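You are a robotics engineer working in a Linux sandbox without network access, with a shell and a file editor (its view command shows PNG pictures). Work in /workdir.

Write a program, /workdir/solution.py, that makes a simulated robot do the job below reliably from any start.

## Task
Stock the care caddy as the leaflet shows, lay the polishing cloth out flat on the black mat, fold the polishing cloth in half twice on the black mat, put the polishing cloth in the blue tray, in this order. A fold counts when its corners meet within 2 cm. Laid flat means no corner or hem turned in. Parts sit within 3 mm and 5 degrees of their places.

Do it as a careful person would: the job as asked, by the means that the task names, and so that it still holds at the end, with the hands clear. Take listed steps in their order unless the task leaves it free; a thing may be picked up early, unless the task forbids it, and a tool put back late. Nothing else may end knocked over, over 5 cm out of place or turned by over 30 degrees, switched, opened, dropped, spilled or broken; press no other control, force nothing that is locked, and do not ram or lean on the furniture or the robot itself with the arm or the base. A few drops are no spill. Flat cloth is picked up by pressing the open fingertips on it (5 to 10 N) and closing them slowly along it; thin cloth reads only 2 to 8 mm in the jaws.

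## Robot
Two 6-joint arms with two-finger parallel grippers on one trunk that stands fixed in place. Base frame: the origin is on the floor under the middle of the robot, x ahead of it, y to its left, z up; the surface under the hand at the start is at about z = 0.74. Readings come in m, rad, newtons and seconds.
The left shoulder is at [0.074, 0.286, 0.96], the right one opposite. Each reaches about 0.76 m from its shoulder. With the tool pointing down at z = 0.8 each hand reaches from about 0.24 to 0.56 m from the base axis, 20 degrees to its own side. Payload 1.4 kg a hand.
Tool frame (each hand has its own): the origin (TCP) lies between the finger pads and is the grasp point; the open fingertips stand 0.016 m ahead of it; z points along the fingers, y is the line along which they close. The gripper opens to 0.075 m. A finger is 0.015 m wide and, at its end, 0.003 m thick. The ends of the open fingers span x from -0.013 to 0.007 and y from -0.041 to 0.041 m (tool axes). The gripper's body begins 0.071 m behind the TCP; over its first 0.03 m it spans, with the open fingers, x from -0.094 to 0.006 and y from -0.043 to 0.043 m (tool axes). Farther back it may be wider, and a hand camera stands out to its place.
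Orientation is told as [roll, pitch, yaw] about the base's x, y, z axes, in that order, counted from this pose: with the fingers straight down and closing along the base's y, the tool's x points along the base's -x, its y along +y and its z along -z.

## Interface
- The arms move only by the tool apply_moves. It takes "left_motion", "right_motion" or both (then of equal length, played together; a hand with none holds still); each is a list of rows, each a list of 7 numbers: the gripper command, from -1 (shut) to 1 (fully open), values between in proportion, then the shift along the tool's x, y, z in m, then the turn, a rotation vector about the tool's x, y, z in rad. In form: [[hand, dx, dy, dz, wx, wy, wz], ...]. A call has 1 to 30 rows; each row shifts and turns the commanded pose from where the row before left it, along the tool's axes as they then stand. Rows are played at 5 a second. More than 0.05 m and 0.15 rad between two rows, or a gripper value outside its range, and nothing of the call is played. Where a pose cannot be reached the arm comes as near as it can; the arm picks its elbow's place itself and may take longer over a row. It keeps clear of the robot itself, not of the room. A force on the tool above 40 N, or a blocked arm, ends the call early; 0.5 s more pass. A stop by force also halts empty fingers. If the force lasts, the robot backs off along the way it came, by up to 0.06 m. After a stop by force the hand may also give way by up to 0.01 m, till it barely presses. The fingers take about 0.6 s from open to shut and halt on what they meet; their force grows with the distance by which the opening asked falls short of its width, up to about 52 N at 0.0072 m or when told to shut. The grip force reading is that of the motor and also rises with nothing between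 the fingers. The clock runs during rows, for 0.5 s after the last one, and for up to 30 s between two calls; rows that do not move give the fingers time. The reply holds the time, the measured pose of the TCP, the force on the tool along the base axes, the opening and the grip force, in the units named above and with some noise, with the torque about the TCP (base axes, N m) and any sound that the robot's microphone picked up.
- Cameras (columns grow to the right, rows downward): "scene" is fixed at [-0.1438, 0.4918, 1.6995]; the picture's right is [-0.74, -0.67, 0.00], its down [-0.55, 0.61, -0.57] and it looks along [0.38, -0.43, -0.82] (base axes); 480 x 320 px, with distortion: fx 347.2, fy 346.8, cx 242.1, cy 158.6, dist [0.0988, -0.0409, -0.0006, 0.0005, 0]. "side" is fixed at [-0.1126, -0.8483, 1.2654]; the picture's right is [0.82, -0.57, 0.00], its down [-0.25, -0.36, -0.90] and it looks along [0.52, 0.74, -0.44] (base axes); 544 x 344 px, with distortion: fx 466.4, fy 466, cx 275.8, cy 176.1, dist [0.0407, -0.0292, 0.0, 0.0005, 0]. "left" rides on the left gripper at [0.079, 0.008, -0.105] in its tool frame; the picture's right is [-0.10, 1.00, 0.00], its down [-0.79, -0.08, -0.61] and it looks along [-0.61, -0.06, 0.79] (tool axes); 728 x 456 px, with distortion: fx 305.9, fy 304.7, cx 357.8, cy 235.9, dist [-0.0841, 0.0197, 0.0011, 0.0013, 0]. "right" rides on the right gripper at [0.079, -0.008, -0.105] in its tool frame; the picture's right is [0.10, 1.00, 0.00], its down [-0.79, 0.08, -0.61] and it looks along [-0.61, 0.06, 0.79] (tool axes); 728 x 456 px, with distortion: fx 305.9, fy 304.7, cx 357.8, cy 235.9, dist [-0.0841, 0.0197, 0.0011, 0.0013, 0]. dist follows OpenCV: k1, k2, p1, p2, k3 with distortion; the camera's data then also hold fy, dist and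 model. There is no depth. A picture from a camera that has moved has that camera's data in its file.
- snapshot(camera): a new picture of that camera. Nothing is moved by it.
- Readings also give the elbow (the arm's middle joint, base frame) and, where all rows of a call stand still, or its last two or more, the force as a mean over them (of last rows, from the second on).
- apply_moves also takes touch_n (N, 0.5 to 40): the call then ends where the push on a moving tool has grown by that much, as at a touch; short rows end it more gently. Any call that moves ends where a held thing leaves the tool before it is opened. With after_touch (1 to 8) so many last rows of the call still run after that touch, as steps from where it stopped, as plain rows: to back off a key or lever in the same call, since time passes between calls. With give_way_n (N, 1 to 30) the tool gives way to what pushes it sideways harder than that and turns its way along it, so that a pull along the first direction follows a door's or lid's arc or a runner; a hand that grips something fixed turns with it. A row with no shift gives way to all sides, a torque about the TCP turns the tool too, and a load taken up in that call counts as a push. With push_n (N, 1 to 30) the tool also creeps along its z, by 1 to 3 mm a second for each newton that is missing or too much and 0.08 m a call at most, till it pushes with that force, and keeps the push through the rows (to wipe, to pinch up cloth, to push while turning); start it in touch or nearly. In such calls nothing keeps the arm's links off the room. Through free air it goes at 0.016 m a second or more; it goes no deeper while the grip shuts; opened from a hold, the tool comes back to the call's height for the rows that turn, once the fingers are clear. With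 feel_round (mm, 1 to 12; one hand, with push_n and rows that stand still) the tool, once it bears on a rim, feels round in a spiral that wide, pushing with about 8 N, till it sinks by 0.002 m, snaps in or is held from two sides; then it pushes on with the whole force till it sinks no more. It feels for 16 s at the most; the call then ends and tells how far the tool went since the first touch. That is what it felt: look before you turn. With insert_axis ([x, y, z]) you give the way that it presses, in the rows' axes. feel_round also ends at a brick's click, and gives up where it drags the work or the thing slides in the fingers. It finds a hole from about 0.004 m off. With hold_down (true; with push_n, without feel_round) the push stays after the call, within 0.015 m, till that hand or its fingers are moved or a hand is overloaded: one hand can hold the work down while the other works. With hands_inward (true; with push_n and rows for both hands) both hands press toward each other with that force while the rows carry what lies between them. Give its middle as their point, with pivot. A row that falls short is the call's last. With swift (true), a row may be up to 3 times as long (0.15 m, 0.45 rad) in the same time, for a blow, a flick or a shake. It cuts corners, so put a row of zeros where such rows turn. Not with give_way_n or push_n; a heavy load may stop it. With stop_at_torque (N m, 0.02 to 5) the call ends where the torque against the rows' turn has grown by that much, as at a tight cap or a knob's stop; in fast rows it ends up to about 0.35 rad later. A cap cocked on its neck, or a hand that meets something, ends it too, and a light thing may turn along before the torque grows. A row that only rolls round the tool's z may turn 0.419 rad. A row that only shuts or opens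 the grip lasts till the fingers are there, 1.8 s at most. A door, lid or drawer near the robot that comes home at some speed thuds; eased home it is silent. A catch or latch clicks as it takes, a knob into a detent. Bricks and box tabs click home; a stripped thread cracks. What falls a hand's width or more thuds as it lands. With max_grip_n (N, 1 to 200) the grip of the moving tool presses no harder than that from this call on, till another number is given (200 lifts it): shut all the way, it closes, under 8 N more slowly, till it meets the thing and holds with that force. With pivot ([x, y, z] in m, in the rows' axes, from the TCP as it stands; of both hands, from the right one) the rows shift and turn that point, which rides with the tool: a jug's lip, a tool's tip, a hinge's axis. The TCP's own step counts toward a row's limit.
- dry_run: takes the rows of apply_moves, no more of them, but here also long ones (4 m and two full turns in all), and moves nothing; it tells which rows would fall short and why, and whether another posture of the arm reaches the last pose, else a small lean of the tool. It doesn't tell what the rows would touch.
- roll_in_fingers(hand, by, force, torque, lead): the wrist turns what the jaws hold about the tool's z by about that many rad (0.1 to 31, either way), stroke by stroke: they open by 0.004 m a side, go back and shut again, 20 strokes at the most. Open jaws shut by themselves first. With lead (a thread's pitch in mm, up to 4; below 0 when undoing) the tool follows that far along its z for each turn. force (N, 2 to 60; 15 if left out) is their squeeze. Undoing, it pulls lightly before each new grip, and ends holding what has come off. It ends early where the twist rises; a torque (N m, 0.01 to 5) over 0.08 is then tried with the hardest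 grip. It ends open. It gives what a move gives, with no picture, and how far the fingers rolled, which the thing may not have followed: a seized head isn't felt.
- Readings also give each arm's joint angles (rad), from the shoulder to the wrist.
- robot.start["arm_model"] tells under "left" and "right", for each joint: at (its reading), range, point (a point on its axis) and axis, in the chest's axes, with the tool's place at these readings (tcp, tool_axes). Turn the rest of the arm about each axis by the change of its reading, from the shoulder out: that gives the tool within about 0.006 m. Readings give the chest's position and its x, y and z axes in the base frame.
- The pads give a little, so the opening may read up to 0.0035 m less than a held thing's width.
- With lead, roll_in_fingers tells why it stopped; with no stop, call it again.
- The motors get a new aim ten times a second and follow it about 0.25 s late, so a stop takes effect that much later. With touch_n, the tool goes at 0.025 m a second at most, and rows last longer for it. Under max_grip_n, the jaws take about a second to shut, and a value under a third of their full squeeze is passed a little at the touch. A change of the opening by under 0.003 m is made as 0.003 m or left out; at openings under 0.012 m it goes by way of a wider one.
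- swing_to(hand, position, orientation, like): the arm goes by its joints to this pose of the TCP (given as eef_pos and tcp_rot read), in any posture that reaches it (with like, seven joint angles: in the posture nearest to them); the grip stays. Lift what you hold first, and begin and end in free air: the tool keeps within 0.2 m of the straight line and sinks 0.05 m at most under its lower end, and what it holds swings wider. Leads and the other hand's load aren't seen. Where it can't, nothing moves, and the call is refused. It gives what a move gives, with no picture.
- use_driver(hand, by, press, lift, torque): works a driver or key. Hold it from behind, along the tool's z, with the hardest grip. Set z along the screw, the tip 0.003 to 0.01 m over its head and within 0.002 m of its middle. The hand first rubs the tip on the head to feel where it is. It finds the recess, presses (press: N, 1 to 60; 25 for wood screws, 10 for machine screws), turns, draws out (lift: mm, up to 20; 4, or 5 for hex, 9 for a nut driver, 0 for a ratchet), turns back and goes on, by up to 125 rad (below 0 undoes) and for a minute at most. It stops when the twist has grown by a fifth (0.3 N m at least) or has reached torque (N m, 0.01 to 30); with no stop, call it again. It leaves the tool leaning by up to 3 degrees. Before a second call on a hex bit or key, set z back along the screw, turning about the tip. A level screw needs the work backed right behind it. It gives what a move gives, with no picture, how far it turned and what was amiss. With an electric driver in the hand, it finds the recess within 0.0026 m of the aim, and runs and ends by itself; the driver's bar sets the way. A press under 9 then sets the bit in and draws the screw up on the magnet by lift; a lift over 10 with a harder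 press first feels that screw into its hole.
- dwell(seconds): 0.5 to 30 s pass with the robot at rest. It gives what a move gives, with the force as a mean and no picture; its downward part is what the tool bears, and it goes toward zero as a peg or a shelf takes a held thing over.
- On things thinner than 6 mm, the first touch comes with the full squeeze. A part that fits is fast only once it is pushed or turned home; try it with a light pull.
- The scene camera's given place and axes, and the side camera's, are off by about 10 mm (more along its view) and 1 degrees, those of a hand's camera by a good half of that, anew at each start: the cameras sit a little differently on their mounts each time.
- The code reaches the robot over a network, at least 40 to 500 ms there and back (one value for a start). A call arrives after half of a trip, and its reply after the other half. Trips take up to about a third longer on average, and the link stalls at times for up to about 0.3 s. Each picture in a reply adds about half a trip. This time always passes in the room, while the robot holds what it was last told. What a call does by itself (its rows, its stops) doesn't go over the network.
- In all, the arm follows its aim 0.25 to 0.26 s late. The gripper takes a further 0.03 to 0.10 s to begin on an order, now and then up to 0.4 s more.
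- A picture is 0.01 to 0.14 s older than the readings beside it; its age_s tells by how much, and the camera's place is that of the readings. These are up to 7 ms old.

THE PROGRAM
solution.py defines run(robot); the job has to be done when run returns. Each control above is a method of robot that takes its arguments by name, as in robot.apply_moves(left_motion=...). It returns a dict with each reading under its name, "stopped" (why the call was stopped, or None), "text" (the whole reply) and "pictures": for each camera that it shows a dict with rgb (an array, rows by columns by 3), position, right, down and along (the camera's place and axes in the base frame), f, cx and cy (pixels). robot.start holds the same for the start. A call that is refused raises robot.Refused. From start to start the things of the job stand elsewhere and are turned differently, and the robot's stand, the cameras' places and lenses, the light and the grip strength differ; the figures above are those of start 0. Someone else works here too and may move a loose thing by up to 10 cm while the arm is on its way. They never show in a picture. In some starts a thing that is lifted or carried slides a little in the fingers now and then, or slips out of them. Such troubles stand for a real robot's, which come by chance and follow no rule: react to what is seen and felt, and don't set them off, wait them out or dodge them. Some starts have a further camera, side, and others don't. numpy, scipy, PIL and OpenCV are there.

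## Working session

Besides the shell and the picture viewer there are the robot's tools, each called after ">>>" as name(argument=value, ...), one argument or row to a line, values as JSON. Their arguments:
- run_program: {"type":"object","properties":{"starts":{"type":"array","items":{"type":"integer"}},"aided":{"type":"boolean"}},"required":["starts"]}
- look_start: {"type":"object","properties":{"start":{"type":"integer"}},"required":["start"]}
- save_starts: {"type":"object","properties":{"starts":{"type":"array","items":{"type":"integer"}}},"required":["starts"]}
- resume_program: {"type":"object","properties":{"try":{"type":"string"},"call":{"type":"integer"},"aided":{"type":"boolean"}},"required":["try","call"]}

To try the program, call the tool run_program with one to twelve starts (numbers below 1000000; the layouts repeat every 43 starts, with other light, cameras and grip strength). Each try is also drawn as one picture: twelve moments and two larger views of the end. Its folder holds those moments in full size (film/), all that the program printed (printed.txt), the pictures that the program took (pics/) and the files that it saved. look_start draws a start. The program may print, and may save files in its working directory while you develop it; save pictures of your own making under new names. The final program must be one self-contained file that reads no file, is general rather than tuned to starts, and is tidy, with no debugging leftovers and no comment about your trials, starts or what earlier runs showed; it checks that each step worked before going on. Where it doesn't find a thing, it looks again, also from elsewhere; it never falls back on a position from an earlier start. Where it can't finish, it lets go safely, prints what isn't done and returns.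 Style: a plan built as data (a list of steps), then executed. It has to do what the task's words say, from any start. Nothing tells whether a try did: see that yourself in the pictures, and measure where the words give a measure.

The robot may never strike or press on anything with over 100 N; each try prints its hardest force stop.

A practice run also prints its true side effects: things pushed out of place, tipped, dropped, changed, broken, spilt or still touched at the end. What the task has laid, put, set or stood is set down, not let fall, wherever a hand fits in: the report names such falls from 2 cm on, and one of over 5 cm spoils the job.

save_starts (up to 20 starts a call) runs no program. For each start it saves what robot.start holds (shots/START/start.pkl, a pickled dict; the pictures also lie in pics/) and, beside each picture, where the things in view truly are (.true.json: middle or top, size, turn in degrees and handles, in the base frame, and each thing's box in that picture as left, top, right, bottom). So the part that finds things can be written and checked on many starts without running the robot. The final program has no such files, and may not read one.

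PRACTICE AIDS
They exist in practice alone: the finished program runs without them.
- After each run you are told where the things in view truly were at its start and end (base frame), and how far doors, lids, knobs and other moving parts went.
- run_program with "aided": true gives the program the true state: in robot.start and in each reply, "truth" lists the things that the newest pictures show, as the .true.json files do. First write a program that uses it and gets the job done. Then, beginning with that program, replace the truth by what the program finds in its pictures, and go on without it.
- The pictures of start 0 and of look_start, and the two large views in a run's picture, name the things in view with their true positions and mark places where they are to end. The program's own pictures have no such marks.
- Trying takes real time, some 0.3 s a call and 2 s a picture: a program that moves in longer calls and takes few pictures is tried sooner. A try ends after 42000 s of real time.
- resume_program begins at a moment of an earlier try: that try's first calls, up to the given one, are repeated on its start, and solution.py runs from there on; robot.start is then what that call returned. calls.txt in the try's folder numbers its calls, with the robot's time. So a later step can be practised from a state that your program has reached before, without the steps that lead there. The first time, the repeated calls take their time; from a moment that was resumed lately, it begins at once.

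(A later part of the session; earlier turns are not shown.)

View /workdir/view/a.png

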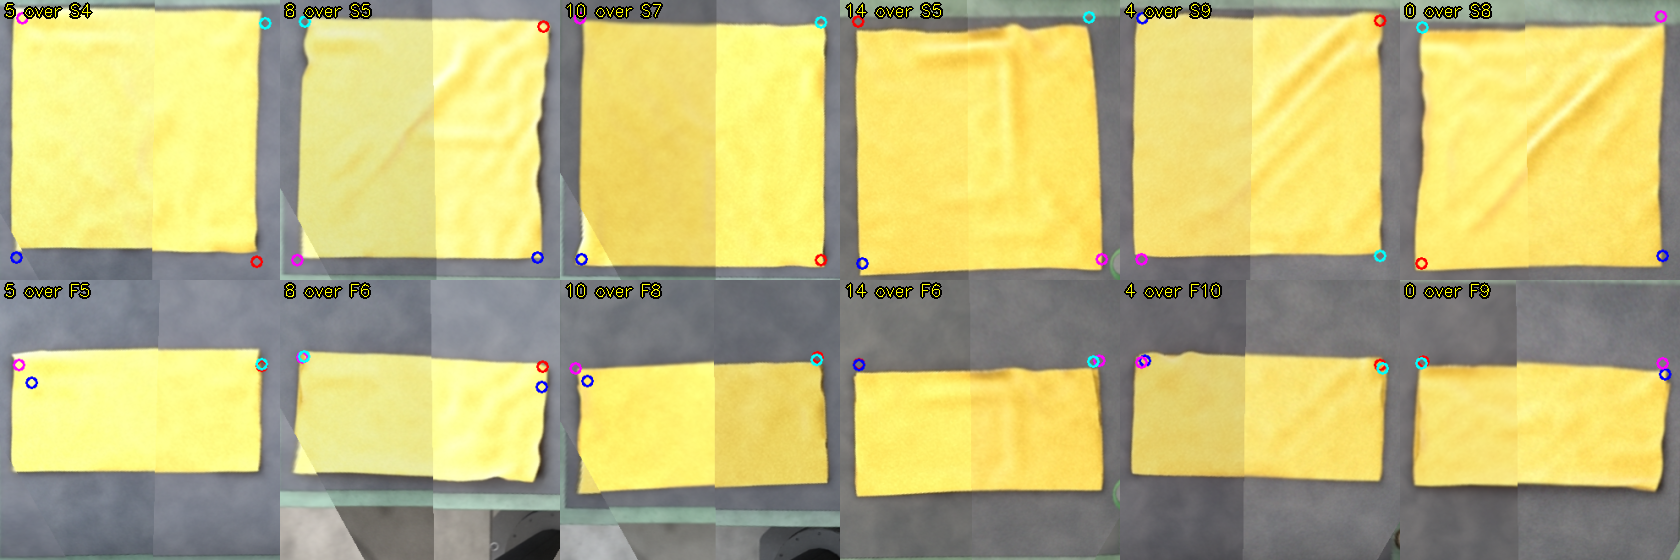

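```bash
cd /workdir && wc -l src/*.py && cat dev/mk.sh && cat src/h_cloth_hands.py
```

```text
   170 src/a_base.py
   187 src/b_motion.py
   202 src/c_view.py
   213 src/d_landmarks.py
   106 src/e_calibration.py
    87 src/e_room.py
   242 src/f_cell.py
   143 src/g_cloth_sight.py
   251 src/h_cloth_hands.py
   153 src/i_part_sight.py
   425 src/j_stocking.py
   272 src/k_spreading.py
   182 src/l_folding.py
    73 src/m_plan.py
  2706 total
#!/bin/bash
cd /workdir; cat src/*.py "$@" > solution.py; python3 -m py_compile solution.py && wc -l solution.py; date


class Grasp:
    """A place to pinch the cloth, the way into the cloth from there, and the tip that it was measured from."""

    def __init__(self, point, inward, tip=None):
        self.point, self.inward, self.tip = np.array(point, float), inward, tip


class Track:
    """One hand's way with the cloth: its poses from the pinch on, and how far it turns on the way."""

    def __init__(self, side, grasp, cost, poses, turn=0.0):
        self.side, self.grasp, self.cost, self.poses, self.turn = side, grasp, cost, poses, turn
        self.bulk = None

    def inward(self):
        return rot(self.turn * UP) @ self.grasp.inward


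class ClothHands:
    """Finding the cloth, and pinching, sliding and releasing it."""

    WIDTH, FORCE, DEPTH = 0.045, 7.0, 0.026
    ROUNDS, LEVEL = 2, 1.0

    def __init__(self, cell):
        self.cell, self.hands = cell, cell.hands
        self.seen = self.quad = None

    @property
    def middle(self):
        return at_height(self.cell.mat.place, MAT_Z)

    def on_ground(self, point):
        return at_height(point, self.cell.ground(point))

    def footprint(self, views, centre, half, step=0.001):
        things, walls = [[thing for name, thing in self.cell.room.things.items() if name in names] for names in ([*HOLES, "caddy"], ["leaflet"])]
        return Footprint(views, centre, half, self.cell.ground(centre) + 0.003, things, step, walls)

    def close_up(self, side, centre, half=0.1):
        return self.footprint([self.cell.look(side)], centre, half)

    @staticmethod
    def tip_in(cloth, near, outward, within=0.045):
        tip = cloth.outermost(near, outward, within)
        if tip is None:
            raise Hindered("the cloth is not where it was seen")
        return tip

    def view_of_mat(self, side):
        """A picture, set right by the mat's edges where it shows them."""
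        view, mat = self.cell.look(side), self.cell.mat
        cloth = ndimage.binary_dilation(view.cached(clothiness) > 0.7, iterations=6)
        seen = sight(view, mat, mat.place, (10, 5, 3), [0.008] * 3 + [0.015] * 3, cloth)
        if seen and seen[2] > 0.6:
            view.pose = view.tool @ nudge(seen[0]) @ view.mount
        return view

    def look_round(self, centre, views):
        """The cloth near this point, from as many more pictures as it takes to see all its edge."""
        side = "left" if centre[1] > self.middle[1] else "right"
        for back, yaw in [(0.16, -0.35), (0.13, 0.45), (0.05, -1.1), (0.05, 1.1)]:
            views = views + [self.cell.look_at(side, centre, back, 0.22, yaw)]
            cloth = self.footprint(views, centre, 0.26)
            if len(views) > 1 and cloth.free.all():
                break
        return cloth

    def find(self):
        """Looks for the cloth on the mat, and round the mat if it is not there."""
        cell, (x, y, _) = self.cell, self.middle
        with contextlib.suppress(Hindered):
            cell.travel({side: cell.stance(side, [max(x - 0.06, 0.27), y + hand.sign * 0.21, 1.06], -hand.sign * 0.9)
                         for side, hand in self.hands.items()}, dict.fromkeys(SIDES, OPEN_WIDTH), rest=1)
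        views = [self.view_of_mat(side) for side in SIDES]
        rough = self.footprint(views, self.middle, 0.56, 0.004)
        places = [rough.middle] * bool(rough.area > 0.006) + list(self.middle + [[0.12, 0.36, 0], [-0.1, 0.36, 0], [0, -0.3, 0], [-0.15, 0, 0]])
        for place in places:
            on_mat = cell.ground(place) == MAT_Z
            self.seen = self.footprint(views, place, 0.28)
            if not (on_mat and self.seen.area > 0.006 and self.seen.free.all()):
                self.seen = self.look_round(place, views * on_mat)
            if self.seen.area > 0.006:
                self.quad = Quad(self.seen)
                return
        raise Trouble("the polishing cloth was not found")

    def on_mat(self):
        return bool(np.all(np.abs(apply(inverse(level_frame(self.cell.mat.place)), self.seen.outline)[:, :2]) < MAT_HALF))

    def holds(self, side):
        return self.hands[side].grip < -0.9 and 0.0005 < self.hands[side].width < 0.03

    def on_table(self, side, points, yaws, width):
        """For each yaw, the least lean (nan if there is none) at which both fingertips can stand on this point, or on each of several."""
        leans, fitting = np.radians([0, 8, 16, -8, 24, 32, -16, 40]), True
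        for point in np.atleast_2d(points):
            poses = with_tips_at(point, tool_axes(np.asarray(yaws, float)[:, None], leans))
            beyond = shifted(poses, 0.025 * UP + 0.012 * level(self.cell.radial(side, point)))
            fitting &= (self.cell.room_at(side, poses, width + 0.005) > 0.002) & (self.cell.room_at(side, beyond, width) > 0.002)
        return np.where(fitting.any(axis=1), leans[fitting.argmax(axis=1)], np.nan)

    def options(self, side, points, ridge, width=WIDTH):
        """Ways to set the fingers on these points, as (cost, yaw, lean); best with the ridge between them along that heading."""
        radial = self.cell.radial(side, np.atleast_2d(points)[0])
        yaws = radial + wrap(ridge - radial + np.radians(np.arange(0, 360, 15)))
        return sorted((0.5 * abs(wrap(yaw - ridge, math.pi)) + 0.8 * abs(lean) + 0.1 * abs(yaw - radial), yaw, lean)
                      for yaw, lean in zip(yaws, self.on_table(side, points, yaws, width)) if np.isfinite(lean))

    def along(self, side, stations, yaw, lean, turn):
        """Poses through stations (point, share of the turn done); the last stands on the table. None if out of reach."""
        poses = []
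        for point, share in stations[:-1]:
            poses.append(self.cell.leaning(side, point, tool_axes(yaw + share * turn, lean * max(0.0, 1 - 2 * share))))
            if poses[-1] is None:
                return None
        end = stations[-1][0]
        last = self.on_table(side, end, [yaw + turn], 0.03)[0]
        if np.isfinite(last):
            return poses + [with_tips_at(end, tool_axes(yaw + turn, last))]
        last = self.cell.leaning(side, end + 0.008 * UP, tool_axes(yaw + turn), width=0.03)
        return None if last is None else poses + [last]

    def track(self, side, grasp, option, stations, turn=0.0):
        cost, yaw, lean = option
        poses = self.along(side, stations, yaw, lean, turn) if stations else []
        if poses is None:
            return None
        poses = [with_tips_at(grasp.point, tool_axes(yaw, lean))] + poses
        return Track(side, grasp, cost + 0.8 * math.acos(min(1.0, -poses[-1][2, 2])) + 3 * abs(poses[-1][2, 1]), poses, turn)

    def teams(self, tracks, count=3):
        """The cheapest few choices (cost, a track for each hand that has any) in which the arms keep clear of each other."""
        waiting = {side: [Track(side, None, 0.0, [self.cell.home(side)])] for side in SIDES if side not in tracks}
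        pairs = itertools.product(*[filter(None, {**tracks, **waiting}[side]) for side in SIDES])
        found = []
        for pair in sorted(pairs, key=lambda pair: pair[0].cost + pair[1].cost):
            for track in pair:
                track.bulk = track.bulk or self.cell.bulk_at(track.side, track.poses, self.WIDTH)
            if between(pair[0].bulk, pair[1].bulk).min() > 0.012:
                found.append((pair[0].cost + pair[1].cost, [track for track in pair if track.grasp]))
                if len(found) == count:
                    break
        return found

    def pick(self, teams, width=WIDTH):
        """The cheapest of these teams that the robot itself lets through."""
        for _, team in sorted(teams, key=lambda team: team[0])[:8]:
            closer = {track.side: [0, -0.015 * self.hands[track.side].sign * (len(team) - 1), 0] for track in team}
            if self.cell.can({track.side: [shifted(track.poses[0], closer[track.side])] + track.poses for track in team}, width):
                return team
        raise Hindered("the hands cannot get at the cloth there")

    def hover(self, poses, width, height=0.065):
        """Brings the fingers over these poses at that width; a hand with none goes home."""
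        cell = self.cell
        goals = {side: cell.above(side, poses[side], height) if side in poses else cell.home(side) for side in SIDES}
        cell.travel(goals, dict.fromkeys(poses, width), rest=1)

    def approach(self, poses):
        """Brings the fingertips exactly over these poses, close above the cloth."""
        self.cell.move({side: [raised(pose, 0.018), raised(pose, 0.009)] for side, pose in poses.items()}, speed=0.12, rest=1)
        self.cell.rig.trim(list(poses))

    def press(self, poses, force):
        """Sets the fingertips down at these poses, and leans on both alike with about this force."""
        self.approach(poses)
        self.cell.move(poses, speed=0.12, rest=2)
        for _ in range(self.ROUNDS):
            goals = {}
            for side, pose in poses.items():
                hand, now = self.hands[side], self.cell.pose(side)
                over = hand.force[2] - force
                turn = rot(self.LEVEL * (rotvec(pose[:3, :3] @ now[:3, :3].T) @ now[:3, 0]) * now[:3, 0])
                goals[side] = with_tips_at(tips_of(hand.goal) + np.clip(over / (1200 if over > 0 else 450), -0.012, 0.012) * UP, turn @ hand.goal[:3, :3])
            self.cell.rig.go(goals, rest=1)

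    def touch(self, poses, force):
        """Lets the shut fingertips creep down at these poses till they bear on the cloth."""
        self.approach(poses)
        self.cell.move({side: raised(pose, 0.002) for side, pose in poses.items()}, speed=0.12)
        self.cell.rig.play({side: [(self.hands[side].goal, -1.0)] * 4 for side in poses}, push_n=force)

    def pinch(self, poses, width=WIDTH, force=FORCE, lift=0.04):
        """Presses the open fingertips on the cloth, closes them and lifts a little. Returns the hands that hold it."""
        cell, hands = self.cell, {side: self.hands[side] for side in poses}
        self.press(poses, force)
        grips = [grip_for(w) for w in np.linspace(width, 0.006, round(width / 0.009))] + [-1.0]
        for _ in range(2):
            if not cell.rig.play({side: [(hand.goal, grip) for grip in grips if grip <= max(hand.grip, -1.0)] for side, hand in hands.items()}):
                break
        cell.move({side: cell.above(side, pose, lift) for side, pose in poses.items()}, dict.fromkeys(poses, -1.0), speed=0.12, persist=True)
        return [side for side in poses if self.holds(side)]

    def carry(self, ways, speed=0.13):
        """Takes the hands through these poses, and on past any that they cannot quite reach."""
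        while self.cell.move(ways, speed=speed, persist=True) and self.cell.rig.legs_left:
            ways = {side: way[-self.cell.rig.legs_left:] for side, way in ways.items()}

    def lower(self, sides):
        """Brings those of these hands that hold the cloth in the air over the mat, and down."""
        cell, ways = self.cell, {}
        for side in sides:
            point = cell.tips(side)
            if self.holds(side) and point[2] > MAT_Z + 0.03:
                spot = np.clip(point, np.maximum(self.middle - 0.16, [0.3, -1, 0]), self.middle + 0.16)
                ways[side] = [cell.stance(side, at_height(spot, z), heading(cell.pose(side)[:3, 1]) - math.pi / 2) for z in (point[2], MAT_Z + 0.008)]
        if ways:
            self.carry(ways)

    def lift_off(self, sides):
        self.cell.move({side: self.cell.above(side, self.cell.pose(side), 0.06) for side in sides}, persist=True)

    def let_go(self, inwards, width=WIDTH, wipe=0.0):
        """Opens the fingers on the table, the inner one staying where it is; wipes outward by so much, and lifts them."""
        cell, paths = self.cell, {}
        self.lower(inwards)
        for side, inward in inwards.items():
            closing = cell.pose(side)[:3, 1] * [1, 1, 0]
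            away = -width / 2 * (closing @ inward) * closing
            paths[side] = [(shifted(self.hands[side].goal, share * away), grip_for(share * width)) for share in (0.25, 0.5, 0.75, 1, 1)]
        if cell.rig.play(paths):
            cell.set_grips(dict.fromkeys(inwards, grip_for(width)), 3)
        if wipe:
            cell.shift({side: 0.006 * UP - wipe * inward for side, inward in inwards.items()}, speed=0.06)
        self.lift_off(inwards)

    def put_down(self):
        """Lowers whatever the hands hold to the mat, and opens them."""
        holding = [side for side in SIDES if self.holds(side)]
        if holding:
            self.let_go(dict.fromkeys(holding, np.zeros(3)))

    def strokes(self, side, start, end, yaw=None):
        """Tracks on which the shut fingertips slide along the table from start to end, best at this yaw."""
        return [Track(side, Grasp(start, unit(start - end)), cost, [with_tips_at(point, tool_axes(yaw, lean)) for point in (start, end)])
                for cost, yaw, lean in self.options(side, [start, end], self.cell.radial(side, start) if yaw is None else yaw, 0.01)[:9]]

    def slide(self, team, force=4.0):
        """Presses the shut fingertips on the cloth and draws it along their tracks."""
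        self.hover({track.side: track.poses[0] for track in team}, 0.0, 0.035)
        self.touch({track.side: track.poses[0] for track in team}, force)
        self.cell.shift({track.side: (track.poses[1] - track.poses[0])[:3, 3] for track in team}, speed=0.06, push_n=force)
        self.lift_off([track.side for track in team])

    def drag(self, sides, start, by):
        """One of these hands draws the cloth along from a point."""
        start = at_height(start, MAT_Z)
        self.slide(self.pick([team for side in sides for team in self.teams({side: self.strokes(side, start, start + by)})], 0.0))
```

```bash
cd /workdir && cat src/l_folding.py && cat src/m_plan.py
```

```text
class Folding(Spreading):
    """Folding the flat cloth twice, each time by lifting its middle line and laying it down doubled, and putting it away."""

    # The way of the fingers as they lay a doubled cloth down, as (distance before the end, height).
    FIRST_LAYING = [(0.21, 0.185), (0.205, 0.135), (0.19, 0.115), (0.13, 0.105), (0.07, 0.06), (0.03, 0.025), (0.008, 0.012), (0, 0.004)]
    SECOND_LAYING = [(0.195, 0.15), (0.19, 0.105), (0.175, 0.09), (0.13, 0.075), (0.085, 0.045), (0.06, 0.025), (0.008, 0.016), (0, 0.008)]

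    HEMS, HEM_WIDTH = {"left": [2, 3], "right": [0, 1]}, 0.045
    RIDGE_WIDTH, RIDGE_FIRST = 0.052, True

    def is_halved(self):
        quad = self.quad
        return self.on_mat() and quad.fill > 0.95 and 0.135 < quad.box.min() < 0.156 and 0.275 < quad.size[1] < 0.3

    def is_bundle(self):
        """Whether the cloth has about the shape that two folds give it."""
        return 0.015 < self.seen.area < 0.024 and self.quad.fill > 0.78 and self.quad.box.max() < 0.18

    def is_quartered(self):
        return self.is_bundle() and self.on_mat() and self.quad.fill > 0.92 and self.quad.box.max() < 0.153

    def in_tray_axes(self, points):
        return apply(inverse(level_frame(self.cell.tray.place)), points)[..., :2]

    def is_over_tray(self):
        return self.is_bundle() and np.abs(self.in_tray_axes(self.seen.middle)).max() < 0.07

    def is_in_tray(self):
        return self.is_bundle() and np.abs(self.in_tray_axes(self.seen.outline)).max() < Tray.half[0] + 0.003

    def reaches(self, cloth, point, inward):
        """How far a close picture shows the cloth to reach from a point near its edge: to the right, to the left and outward."""
        offsets = cloth.outline[cloth.free] - point
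        depth, aside = offsets @ inward, offsets @ np.cross(UP, inward)
        ends = [(np.abs(depth - 0.04) < 0.028) & (sign * aside > 0.06) for sign in (-1, 1)]
        if min(end.sum() for end in ends) < 15:
            raise Hindered("the ends of the cloth are not in view")
        lines = [np.polyfit(depth[end], aside[end], 1) for end in ends]
        edge = (np.abs(aside) < 0.05) & (depth < 0.05)
        return [abs(offset) / math.hypot(1, slope) for slope, offset in lines] + [-np.median(depth[edge]) if edge.sum() > 10 else np.nan]

    def pinch_middles(self, tracks, width, force, inset, thickest=0.03, within=0.0045, tries=4):
        """Each hand pinches midway along its edge of the cloth, and sets the cloth down to try again if that is seen to be off."""
        cell, nudges = self.cell, dict.fromkeys((track.side for track in tracks), 0.0)
        for left_to_go in reversed(range(tries)):
            for track in tracks:
                inward, point = track.grasp.inward, tips_of(track.poses[0])
                right, left, out = self.reaches(self.close_up(track.side, self.quad.middle, 0.26), point, inward)
                track.poses[0] = shifted(track.poses[0], ((left - right) / 2 + nudges[track.side]) * np.cross(UP, inward)
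                                         + np.nan_to_num(inset - out) * inward)
                aimed(self, track, right, left, out)
            held, missed = self.pinch({track.side: track.poses[0] for track in tracks}, width, force, 0.022), []
            for track in tracks:
                right, left, _ = self.reaches(self.close_up(track.side, self.quad.middle, 0.26), cell.tips(track.side), track.grasp.inward)
                off = (right - left) / 2
                pinched(self, track, right, left, off)
                if track.side not in held or left_to_go and (abs(off) > within or right + left > 0.265 or self.hands[track.side].width > thickest):
                    nudges[track.side] -= np.clip(0.4 * off, -0.004, 0.004) * (track.side in held)
                    missed.append(track)
            if not missed:
                return
            tracks = missed
            cell.move({track.side: raised(track.poses[0], 0.006) for track in tracks}, speed=0.1, persist=True)
            cell.set_grips({track.side: grip_for(width) for track in tracks}, 5)
            cell.move({track.side: cell.above(track.side, track.poses[0], 0.08) for track in tracks}, rest=1)
        raise Hindered("the cloth did not come up in the fingers")

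    def hem_tracks(self, side, point):
        """Tracks on which a hand lifts the cloth by this point of a side hem, and lays it down square to the robot."""
        cell, quad, sign = self.cell, self.quad, self.hands[side].sign
        end = np.array([max(self.middle[0] - 0.135, 0.31), self.best_place()[1] + sign * (apart(point, quad.middle) + 0.003), MAT_Z])
        stations = [(point + rise * UP, quad.yaw) for rise in (0.07, 0.13, 0.18)] + [(end + [back, 0, rise], 0.0) for back, rise in self.FIRST_LAYING]
        tracks = []
        for askew, lean in itertools.product((0.0, 0.2, 0.4), (0.15, 0.27, 0.0)):
            turn = -sign * (math.pi / 2 - askew)
            first = with_tips_at(point, tool_axes(quad.yaw + turn, lean))
            if cell.room_at(side, first, self.HEM_WIDTH) > 0.002:
                poses = [cell.leaning(side, spot, tool_axes(yaw + turn, lean), width=0.01) for spot, yaw in stations]
                if not any(pose is None for pose in poses):
                    tracks.append(Track(side, Grasp(point, level(quad.yaw - sign * math.pi / 2)), 3 * askew + abs(lean - 0.15), [first] + poses))
        return tracks

    def fold_once(self):
        """Both hands lift the cloth by the middles of its side hems, and lay it down with the fold toward the robot."""
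        hems = {side: self.quad.corners[self.HEMS[side]].mean(axis=0) for side in SIDES}
        team = self.pick(self.teams({side: self.hem_tracks(side, at_height(hems[side] + 0.017 * unit(self.quad.middle - hems[side]), MAT_Z))
                                     for side in SIDES}, 8))
        self.hover({track.side: track.poses[0] for track in team}, self.HEM_WIDTH, 0.11)
        self.pinch_middles(team, self.HEM_WIDTH, self.FORCE, 0.017)
        spare = (apart(*[self.cell.tips(side) for side in SIDES]) - apart(*[track.grasp.point for track in team])) / 2
        self.carry({track.side: [shifted(pose, -spare * track.grasp.inward) for pose in track.poses[1:]] for track in team})
        self.let_go(dict.fromkeys(SIDES, level(0.0)), wipe=0.025)

    def doubling(self, sides, points, yaw):
        """The track on which a hand that can pinch at all these points lifts the halved cloth by the last, and lays it down to the left."""
        point, teams = points[-1], []
        end = np.array([point[0], self.middle[1] + 0.1, MAT_Z])
        stations = [(point + rise * UP, 0.0) for rise in (0.06, 0.11, 0.15)] + [(end + [0, -back, rise], 1.0) for back, rise in self.SECOND_LAYING]
        for side in sides:
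            lean = self.on_table(side, points, [yaw], self.RIDGE_WIDTH)[0]
            if np.isfinite(lean):
                teams += self.teams({side: [self.track(side, Grasp(point, level(yaw)), (abs(lean), yaw, lean), stations, -yaw)]})
        return self.pick(teams, self.RIDGE_WIDTH)[0]

    def raise_ridge(self, side, pose, inward):
        """Pinches the middle of the first fold, where both layers come up together, so that a ridge stays standing across the cloth."""
        cell, track = self.cell, Track(side, Grasp(tips_of(pose), inward), 0.0, [pose])
        self.hover({side: pose}, self.RIDGE_WIDTH, 0.11)
        self.pinch_middles([track], self.RIDGE_WIDTH, 10.0, 0.018, 0.0058, tries=3)
        cell.move({side: [raised(track.poses[0], 0.04), raised(track.poses[0], 0.018)]}, speed=0.12, persist=True)
        cell.set_grips({side: grip_for(0.04)}, 3)
        cell.move({side: cell.above(side, track.poses[0], 0.1)})

    def fold_again(self):
        """One hand lifts the halved cloth by a ridge across its middle, and lays it down with the new fold to the left."""
        quad, ahead = self.quad, level(self.quad.yaw)
        middle = at_height(quad.middle, MAT_Z)
        near = middle - (quad.size[0] / 2 - 0.018) * ahead
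        track = self.doubling(SIDES, [near, middle], quad.yaw)
        side = track.side; say('   side', side, 'lean', round(math.degrees(math.acos(-track.poses[0][2, 2]))), 'ridge first', self.RIDGE_FIRST)
        if self.RIDGE_FIRST:
            self.raise_ridge(side, shifted(track.poses[0], near - middle), ahead)
        self.hover({side: track.poses[0]}, self.RIDGE_WIDTH, 0.11)
        self.pinch_middles([track], self.RIDGE_WIDTH, 3.0 if self.RIDGE_FIRST else 10.0, quad.size[0] / 2, 0.0058, tries=3)
        self.carry({side: track.poses[1:5]}); stage(self, side, 'hang')
        self.carry({side: track.poses[5:]}); stage(self, side, 'laid')
        self.let_go({side: level(-math.pi / 2)}, wipe=0.025)

    def square_up(self, width=0.07):
        """Closes the fingers part way on the stack of corners from both sides, which pushes the layers into line."""
        corner, inward = self.quad.corners[1], self.quad.inwards[1]
        cell, point = self.cell, at_height(corner + 0.017 * inward, MAT_Z)
        teams = [team for side in SIDES for team in self.teams(
            {side: [self.track(side, Grasp(point, inward), option, []) for option in self.options(side, point, heading(inward), width)
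                    if abs(wrap(option[1] - heading(inward), math.pi)) < 0.3]})]
        track, = self.pick(teams, width)
        self.hover({track.side: track.poses[0]}, width)
        tip = self.tip_in(self.close_up(track.side, corner), corner, -inward)
        self.press({track.side: shifted(track.poses[0], (tip - corner) * [1, 1, 0] - 0.003 * inward)}, 6.0)
        cell.set_grips({track.side: grip_for(0.016)}, round(width / 0.009))
        cell.set_grips({track.side: grip_for(0.045)}, 3)
        self.lift_off([track.side])

    def find_tray(self):
        view = self.cell.look_at("left", self.cell.tray.place, 0.04, 0.26)
        self.cell.tray = self.cell.find(Tray, "left", [view], ndimage.binary_dilation(view.cached(clothiness) > 0.7, iterations=4))
        return view

    def find_in_tray(self):
        view = self.find_tray()
        self.seen = self.look_round(at_height(self.cell.tray.place, MAT_Z), [view])
        if self.seen.area < 0.006 or not self.seen.free.all():
            return self.find()
        self.quad = Quad(self.seen)

    def centre_in_tray(self):
        middle = at_height(self.cell.tray.place, MAT_Z)
        off = (self.seen.middle - middle) * [1, 1, 0]
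        self.drag(["left"], self.seen.middle - 0.035 * unit(off), -off)

    def put_away(self):
        """The left hand takes the folded cloth by the corner where both folds meet, and draws it over the rim into the tray."""
        cell, side, quad = self.cell, "left", self.quad
        self.find_tray()
        corner, outward = quad.corners[3], -quad.inwards[3]
        grasp, tracks = Grasp(at_height(corner - 0.026 * outward, MAT_Z), -outward), []
        options = self.options(side, grasp.point, heading(outward), 0.06)[:8]
        for way in level(wrap(cell.tray.place[2], math.pi / 2) + np.radians([135, 45])):
            end, turn = at_height(cell.tray.place, MAT_Z) + 0.073 * way + 0.012 * np.sign(way[0]) * np.cross(UP, way), wrap(heading(way) - heading(outward))
            stations = [(grasp.point + share * (end - 0.09 * way - grasp.point) + rise * UP, share)
                        for share, rise in ((0.15, 0.05), (0.6, 0.055), (1.0, 0.055))]
            stations += [(end - back * way + rise * UP, 1.0) for back, rise in ((0.04, 0.04), (0.005, 0.025), (0.0, 0.008))]
            tracks += [self.track(side, grasp, (cost + 0.6 * abs(turn), yaw, lean), stations, turn) for cost, yaw, lean in options]
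        track, = self.pick(self.teams({side: tracks}), 0.03); say('   tray turn', round(math.degrees(track.turn)), 'cost', round(track.cost, 2))
        self.hover({side: track.poses[0]}, 0.06)
        tip = self.tip_in(self.close_up(side, corner), corner, outward)
        if not self.pinch({side: shifted(track.poses[0], (tip + 0.004 * outward - corner) * [1, 1, 0])}, 0.06, 6.0, 0.025):
            raise Hindered("the cloth did not come up in the fingers")
        self.carry({side: track.poses[1:]})
        self.let_go({side: np.zeros(3)}, 0.03)


def always():
    return True


@dataclasses.dataclass
class Step:
    """A step of the job. Each try does the first of its actions whose condition holds, and then looks."""

    name: str
    actions: list
    done: Callable
    tries: int
    look: Callable = always
    put_down: Callable = always
    fall_back: "Step" = None


def make_plan(cell):
    stocking, cloth = Stocking(cell), Folding(cell)
    flat = Step("lay the polishing cloth out flat on the black mat", [(always, cloth.spread)],
                cloth.is_flat, 32, cloth.find, cloth.put_down)
    return [
        Step("find the black mat, the care caddy and the blue tray", [(always, cell.survey)], lambda: cell.caddy is not None, 2),
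        *[Step(f"stand the {part.name} in its hole in the care caddy", [(always, partial(stocking.stock, part))],
               partial(stocking.has_stocked, part), 9, put_down=stocking.put_down) for part in PARTS],
        Step("find the polishing cloth", [(always, cloth.find)], lambda: cloth.quad is not None, 2),
        flat,
        Step("fold the polishing cloth in half", [(cloth.is_flat, cloth.fold_once)],
             cloth.is_halved, 2, cloth.find, cloth.put_down, flat),
        Step("fold the polishing cloth in half again", [(cloth.is_halved, cloth.fold_again), (cloth.is_bundle, cloth.square_up)],
             cloth.is_quartered, 4, cloth.find, cloth.put_down, flat),
        Step("put the polishing cloth in the blue tray", [(cloth.is_over_tray, cloth.centre_in_tray), (cloth.is_bundle, cloth.put_away)],
             cloth.is_in_tray, 4, cloth.find_in_tray, cloth.put_down, flat),
        Step("draw the hands clear", [(always, cell.withdraw)], cell.is_withdrawn, 2),
    ]


def carry_out(step, mishaps):
    """Tries a step till it is seen to be done; true if it is."""
    for _ in range(step.tries):
        action = next((action for applies, action in step.actions if applies()), None)
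        if step.done() or action is None:
            break
        begin(step)
        try:
            action()
        except mishaps as mishap:
            print(f"{step.name}: {mishap}"); say('MISHAP', mishap, short_trace() if not isinstance(mishap, Trouble) else '')
            step.put_down()
        tag('over'); step.look(); after(step)
    return step.done()


def run(robot):
    cell = Cell(robot)
    plan, mishaps = make_plan(cell), (Trouble, robot.Refused, ValueError, IndexError)
    index, fresh_starts = first_step(plan), 4
    try:
        while index < len(plan):
            step = plan[index]
            if carry_out(step, mishaps):
                index += 1
            elif step.fall_back and fresh_starts:
                index, fresh_starts = plan.index(step.fall_back), fresh_starts - 1; say('FALL BACK')
            else:
                raise Trouble("a step could not be finished")
    except mishaps as mishap:
        print(f"Stopped, since {mishap}. Not done: " + "; ".join(step.name for step in plan[index:-1])); say('STOPPED', mishap, short_trace())
        with contextlib.suppress(*mishaps):
            plan[index].put_down()
            cell.withdraw()
```

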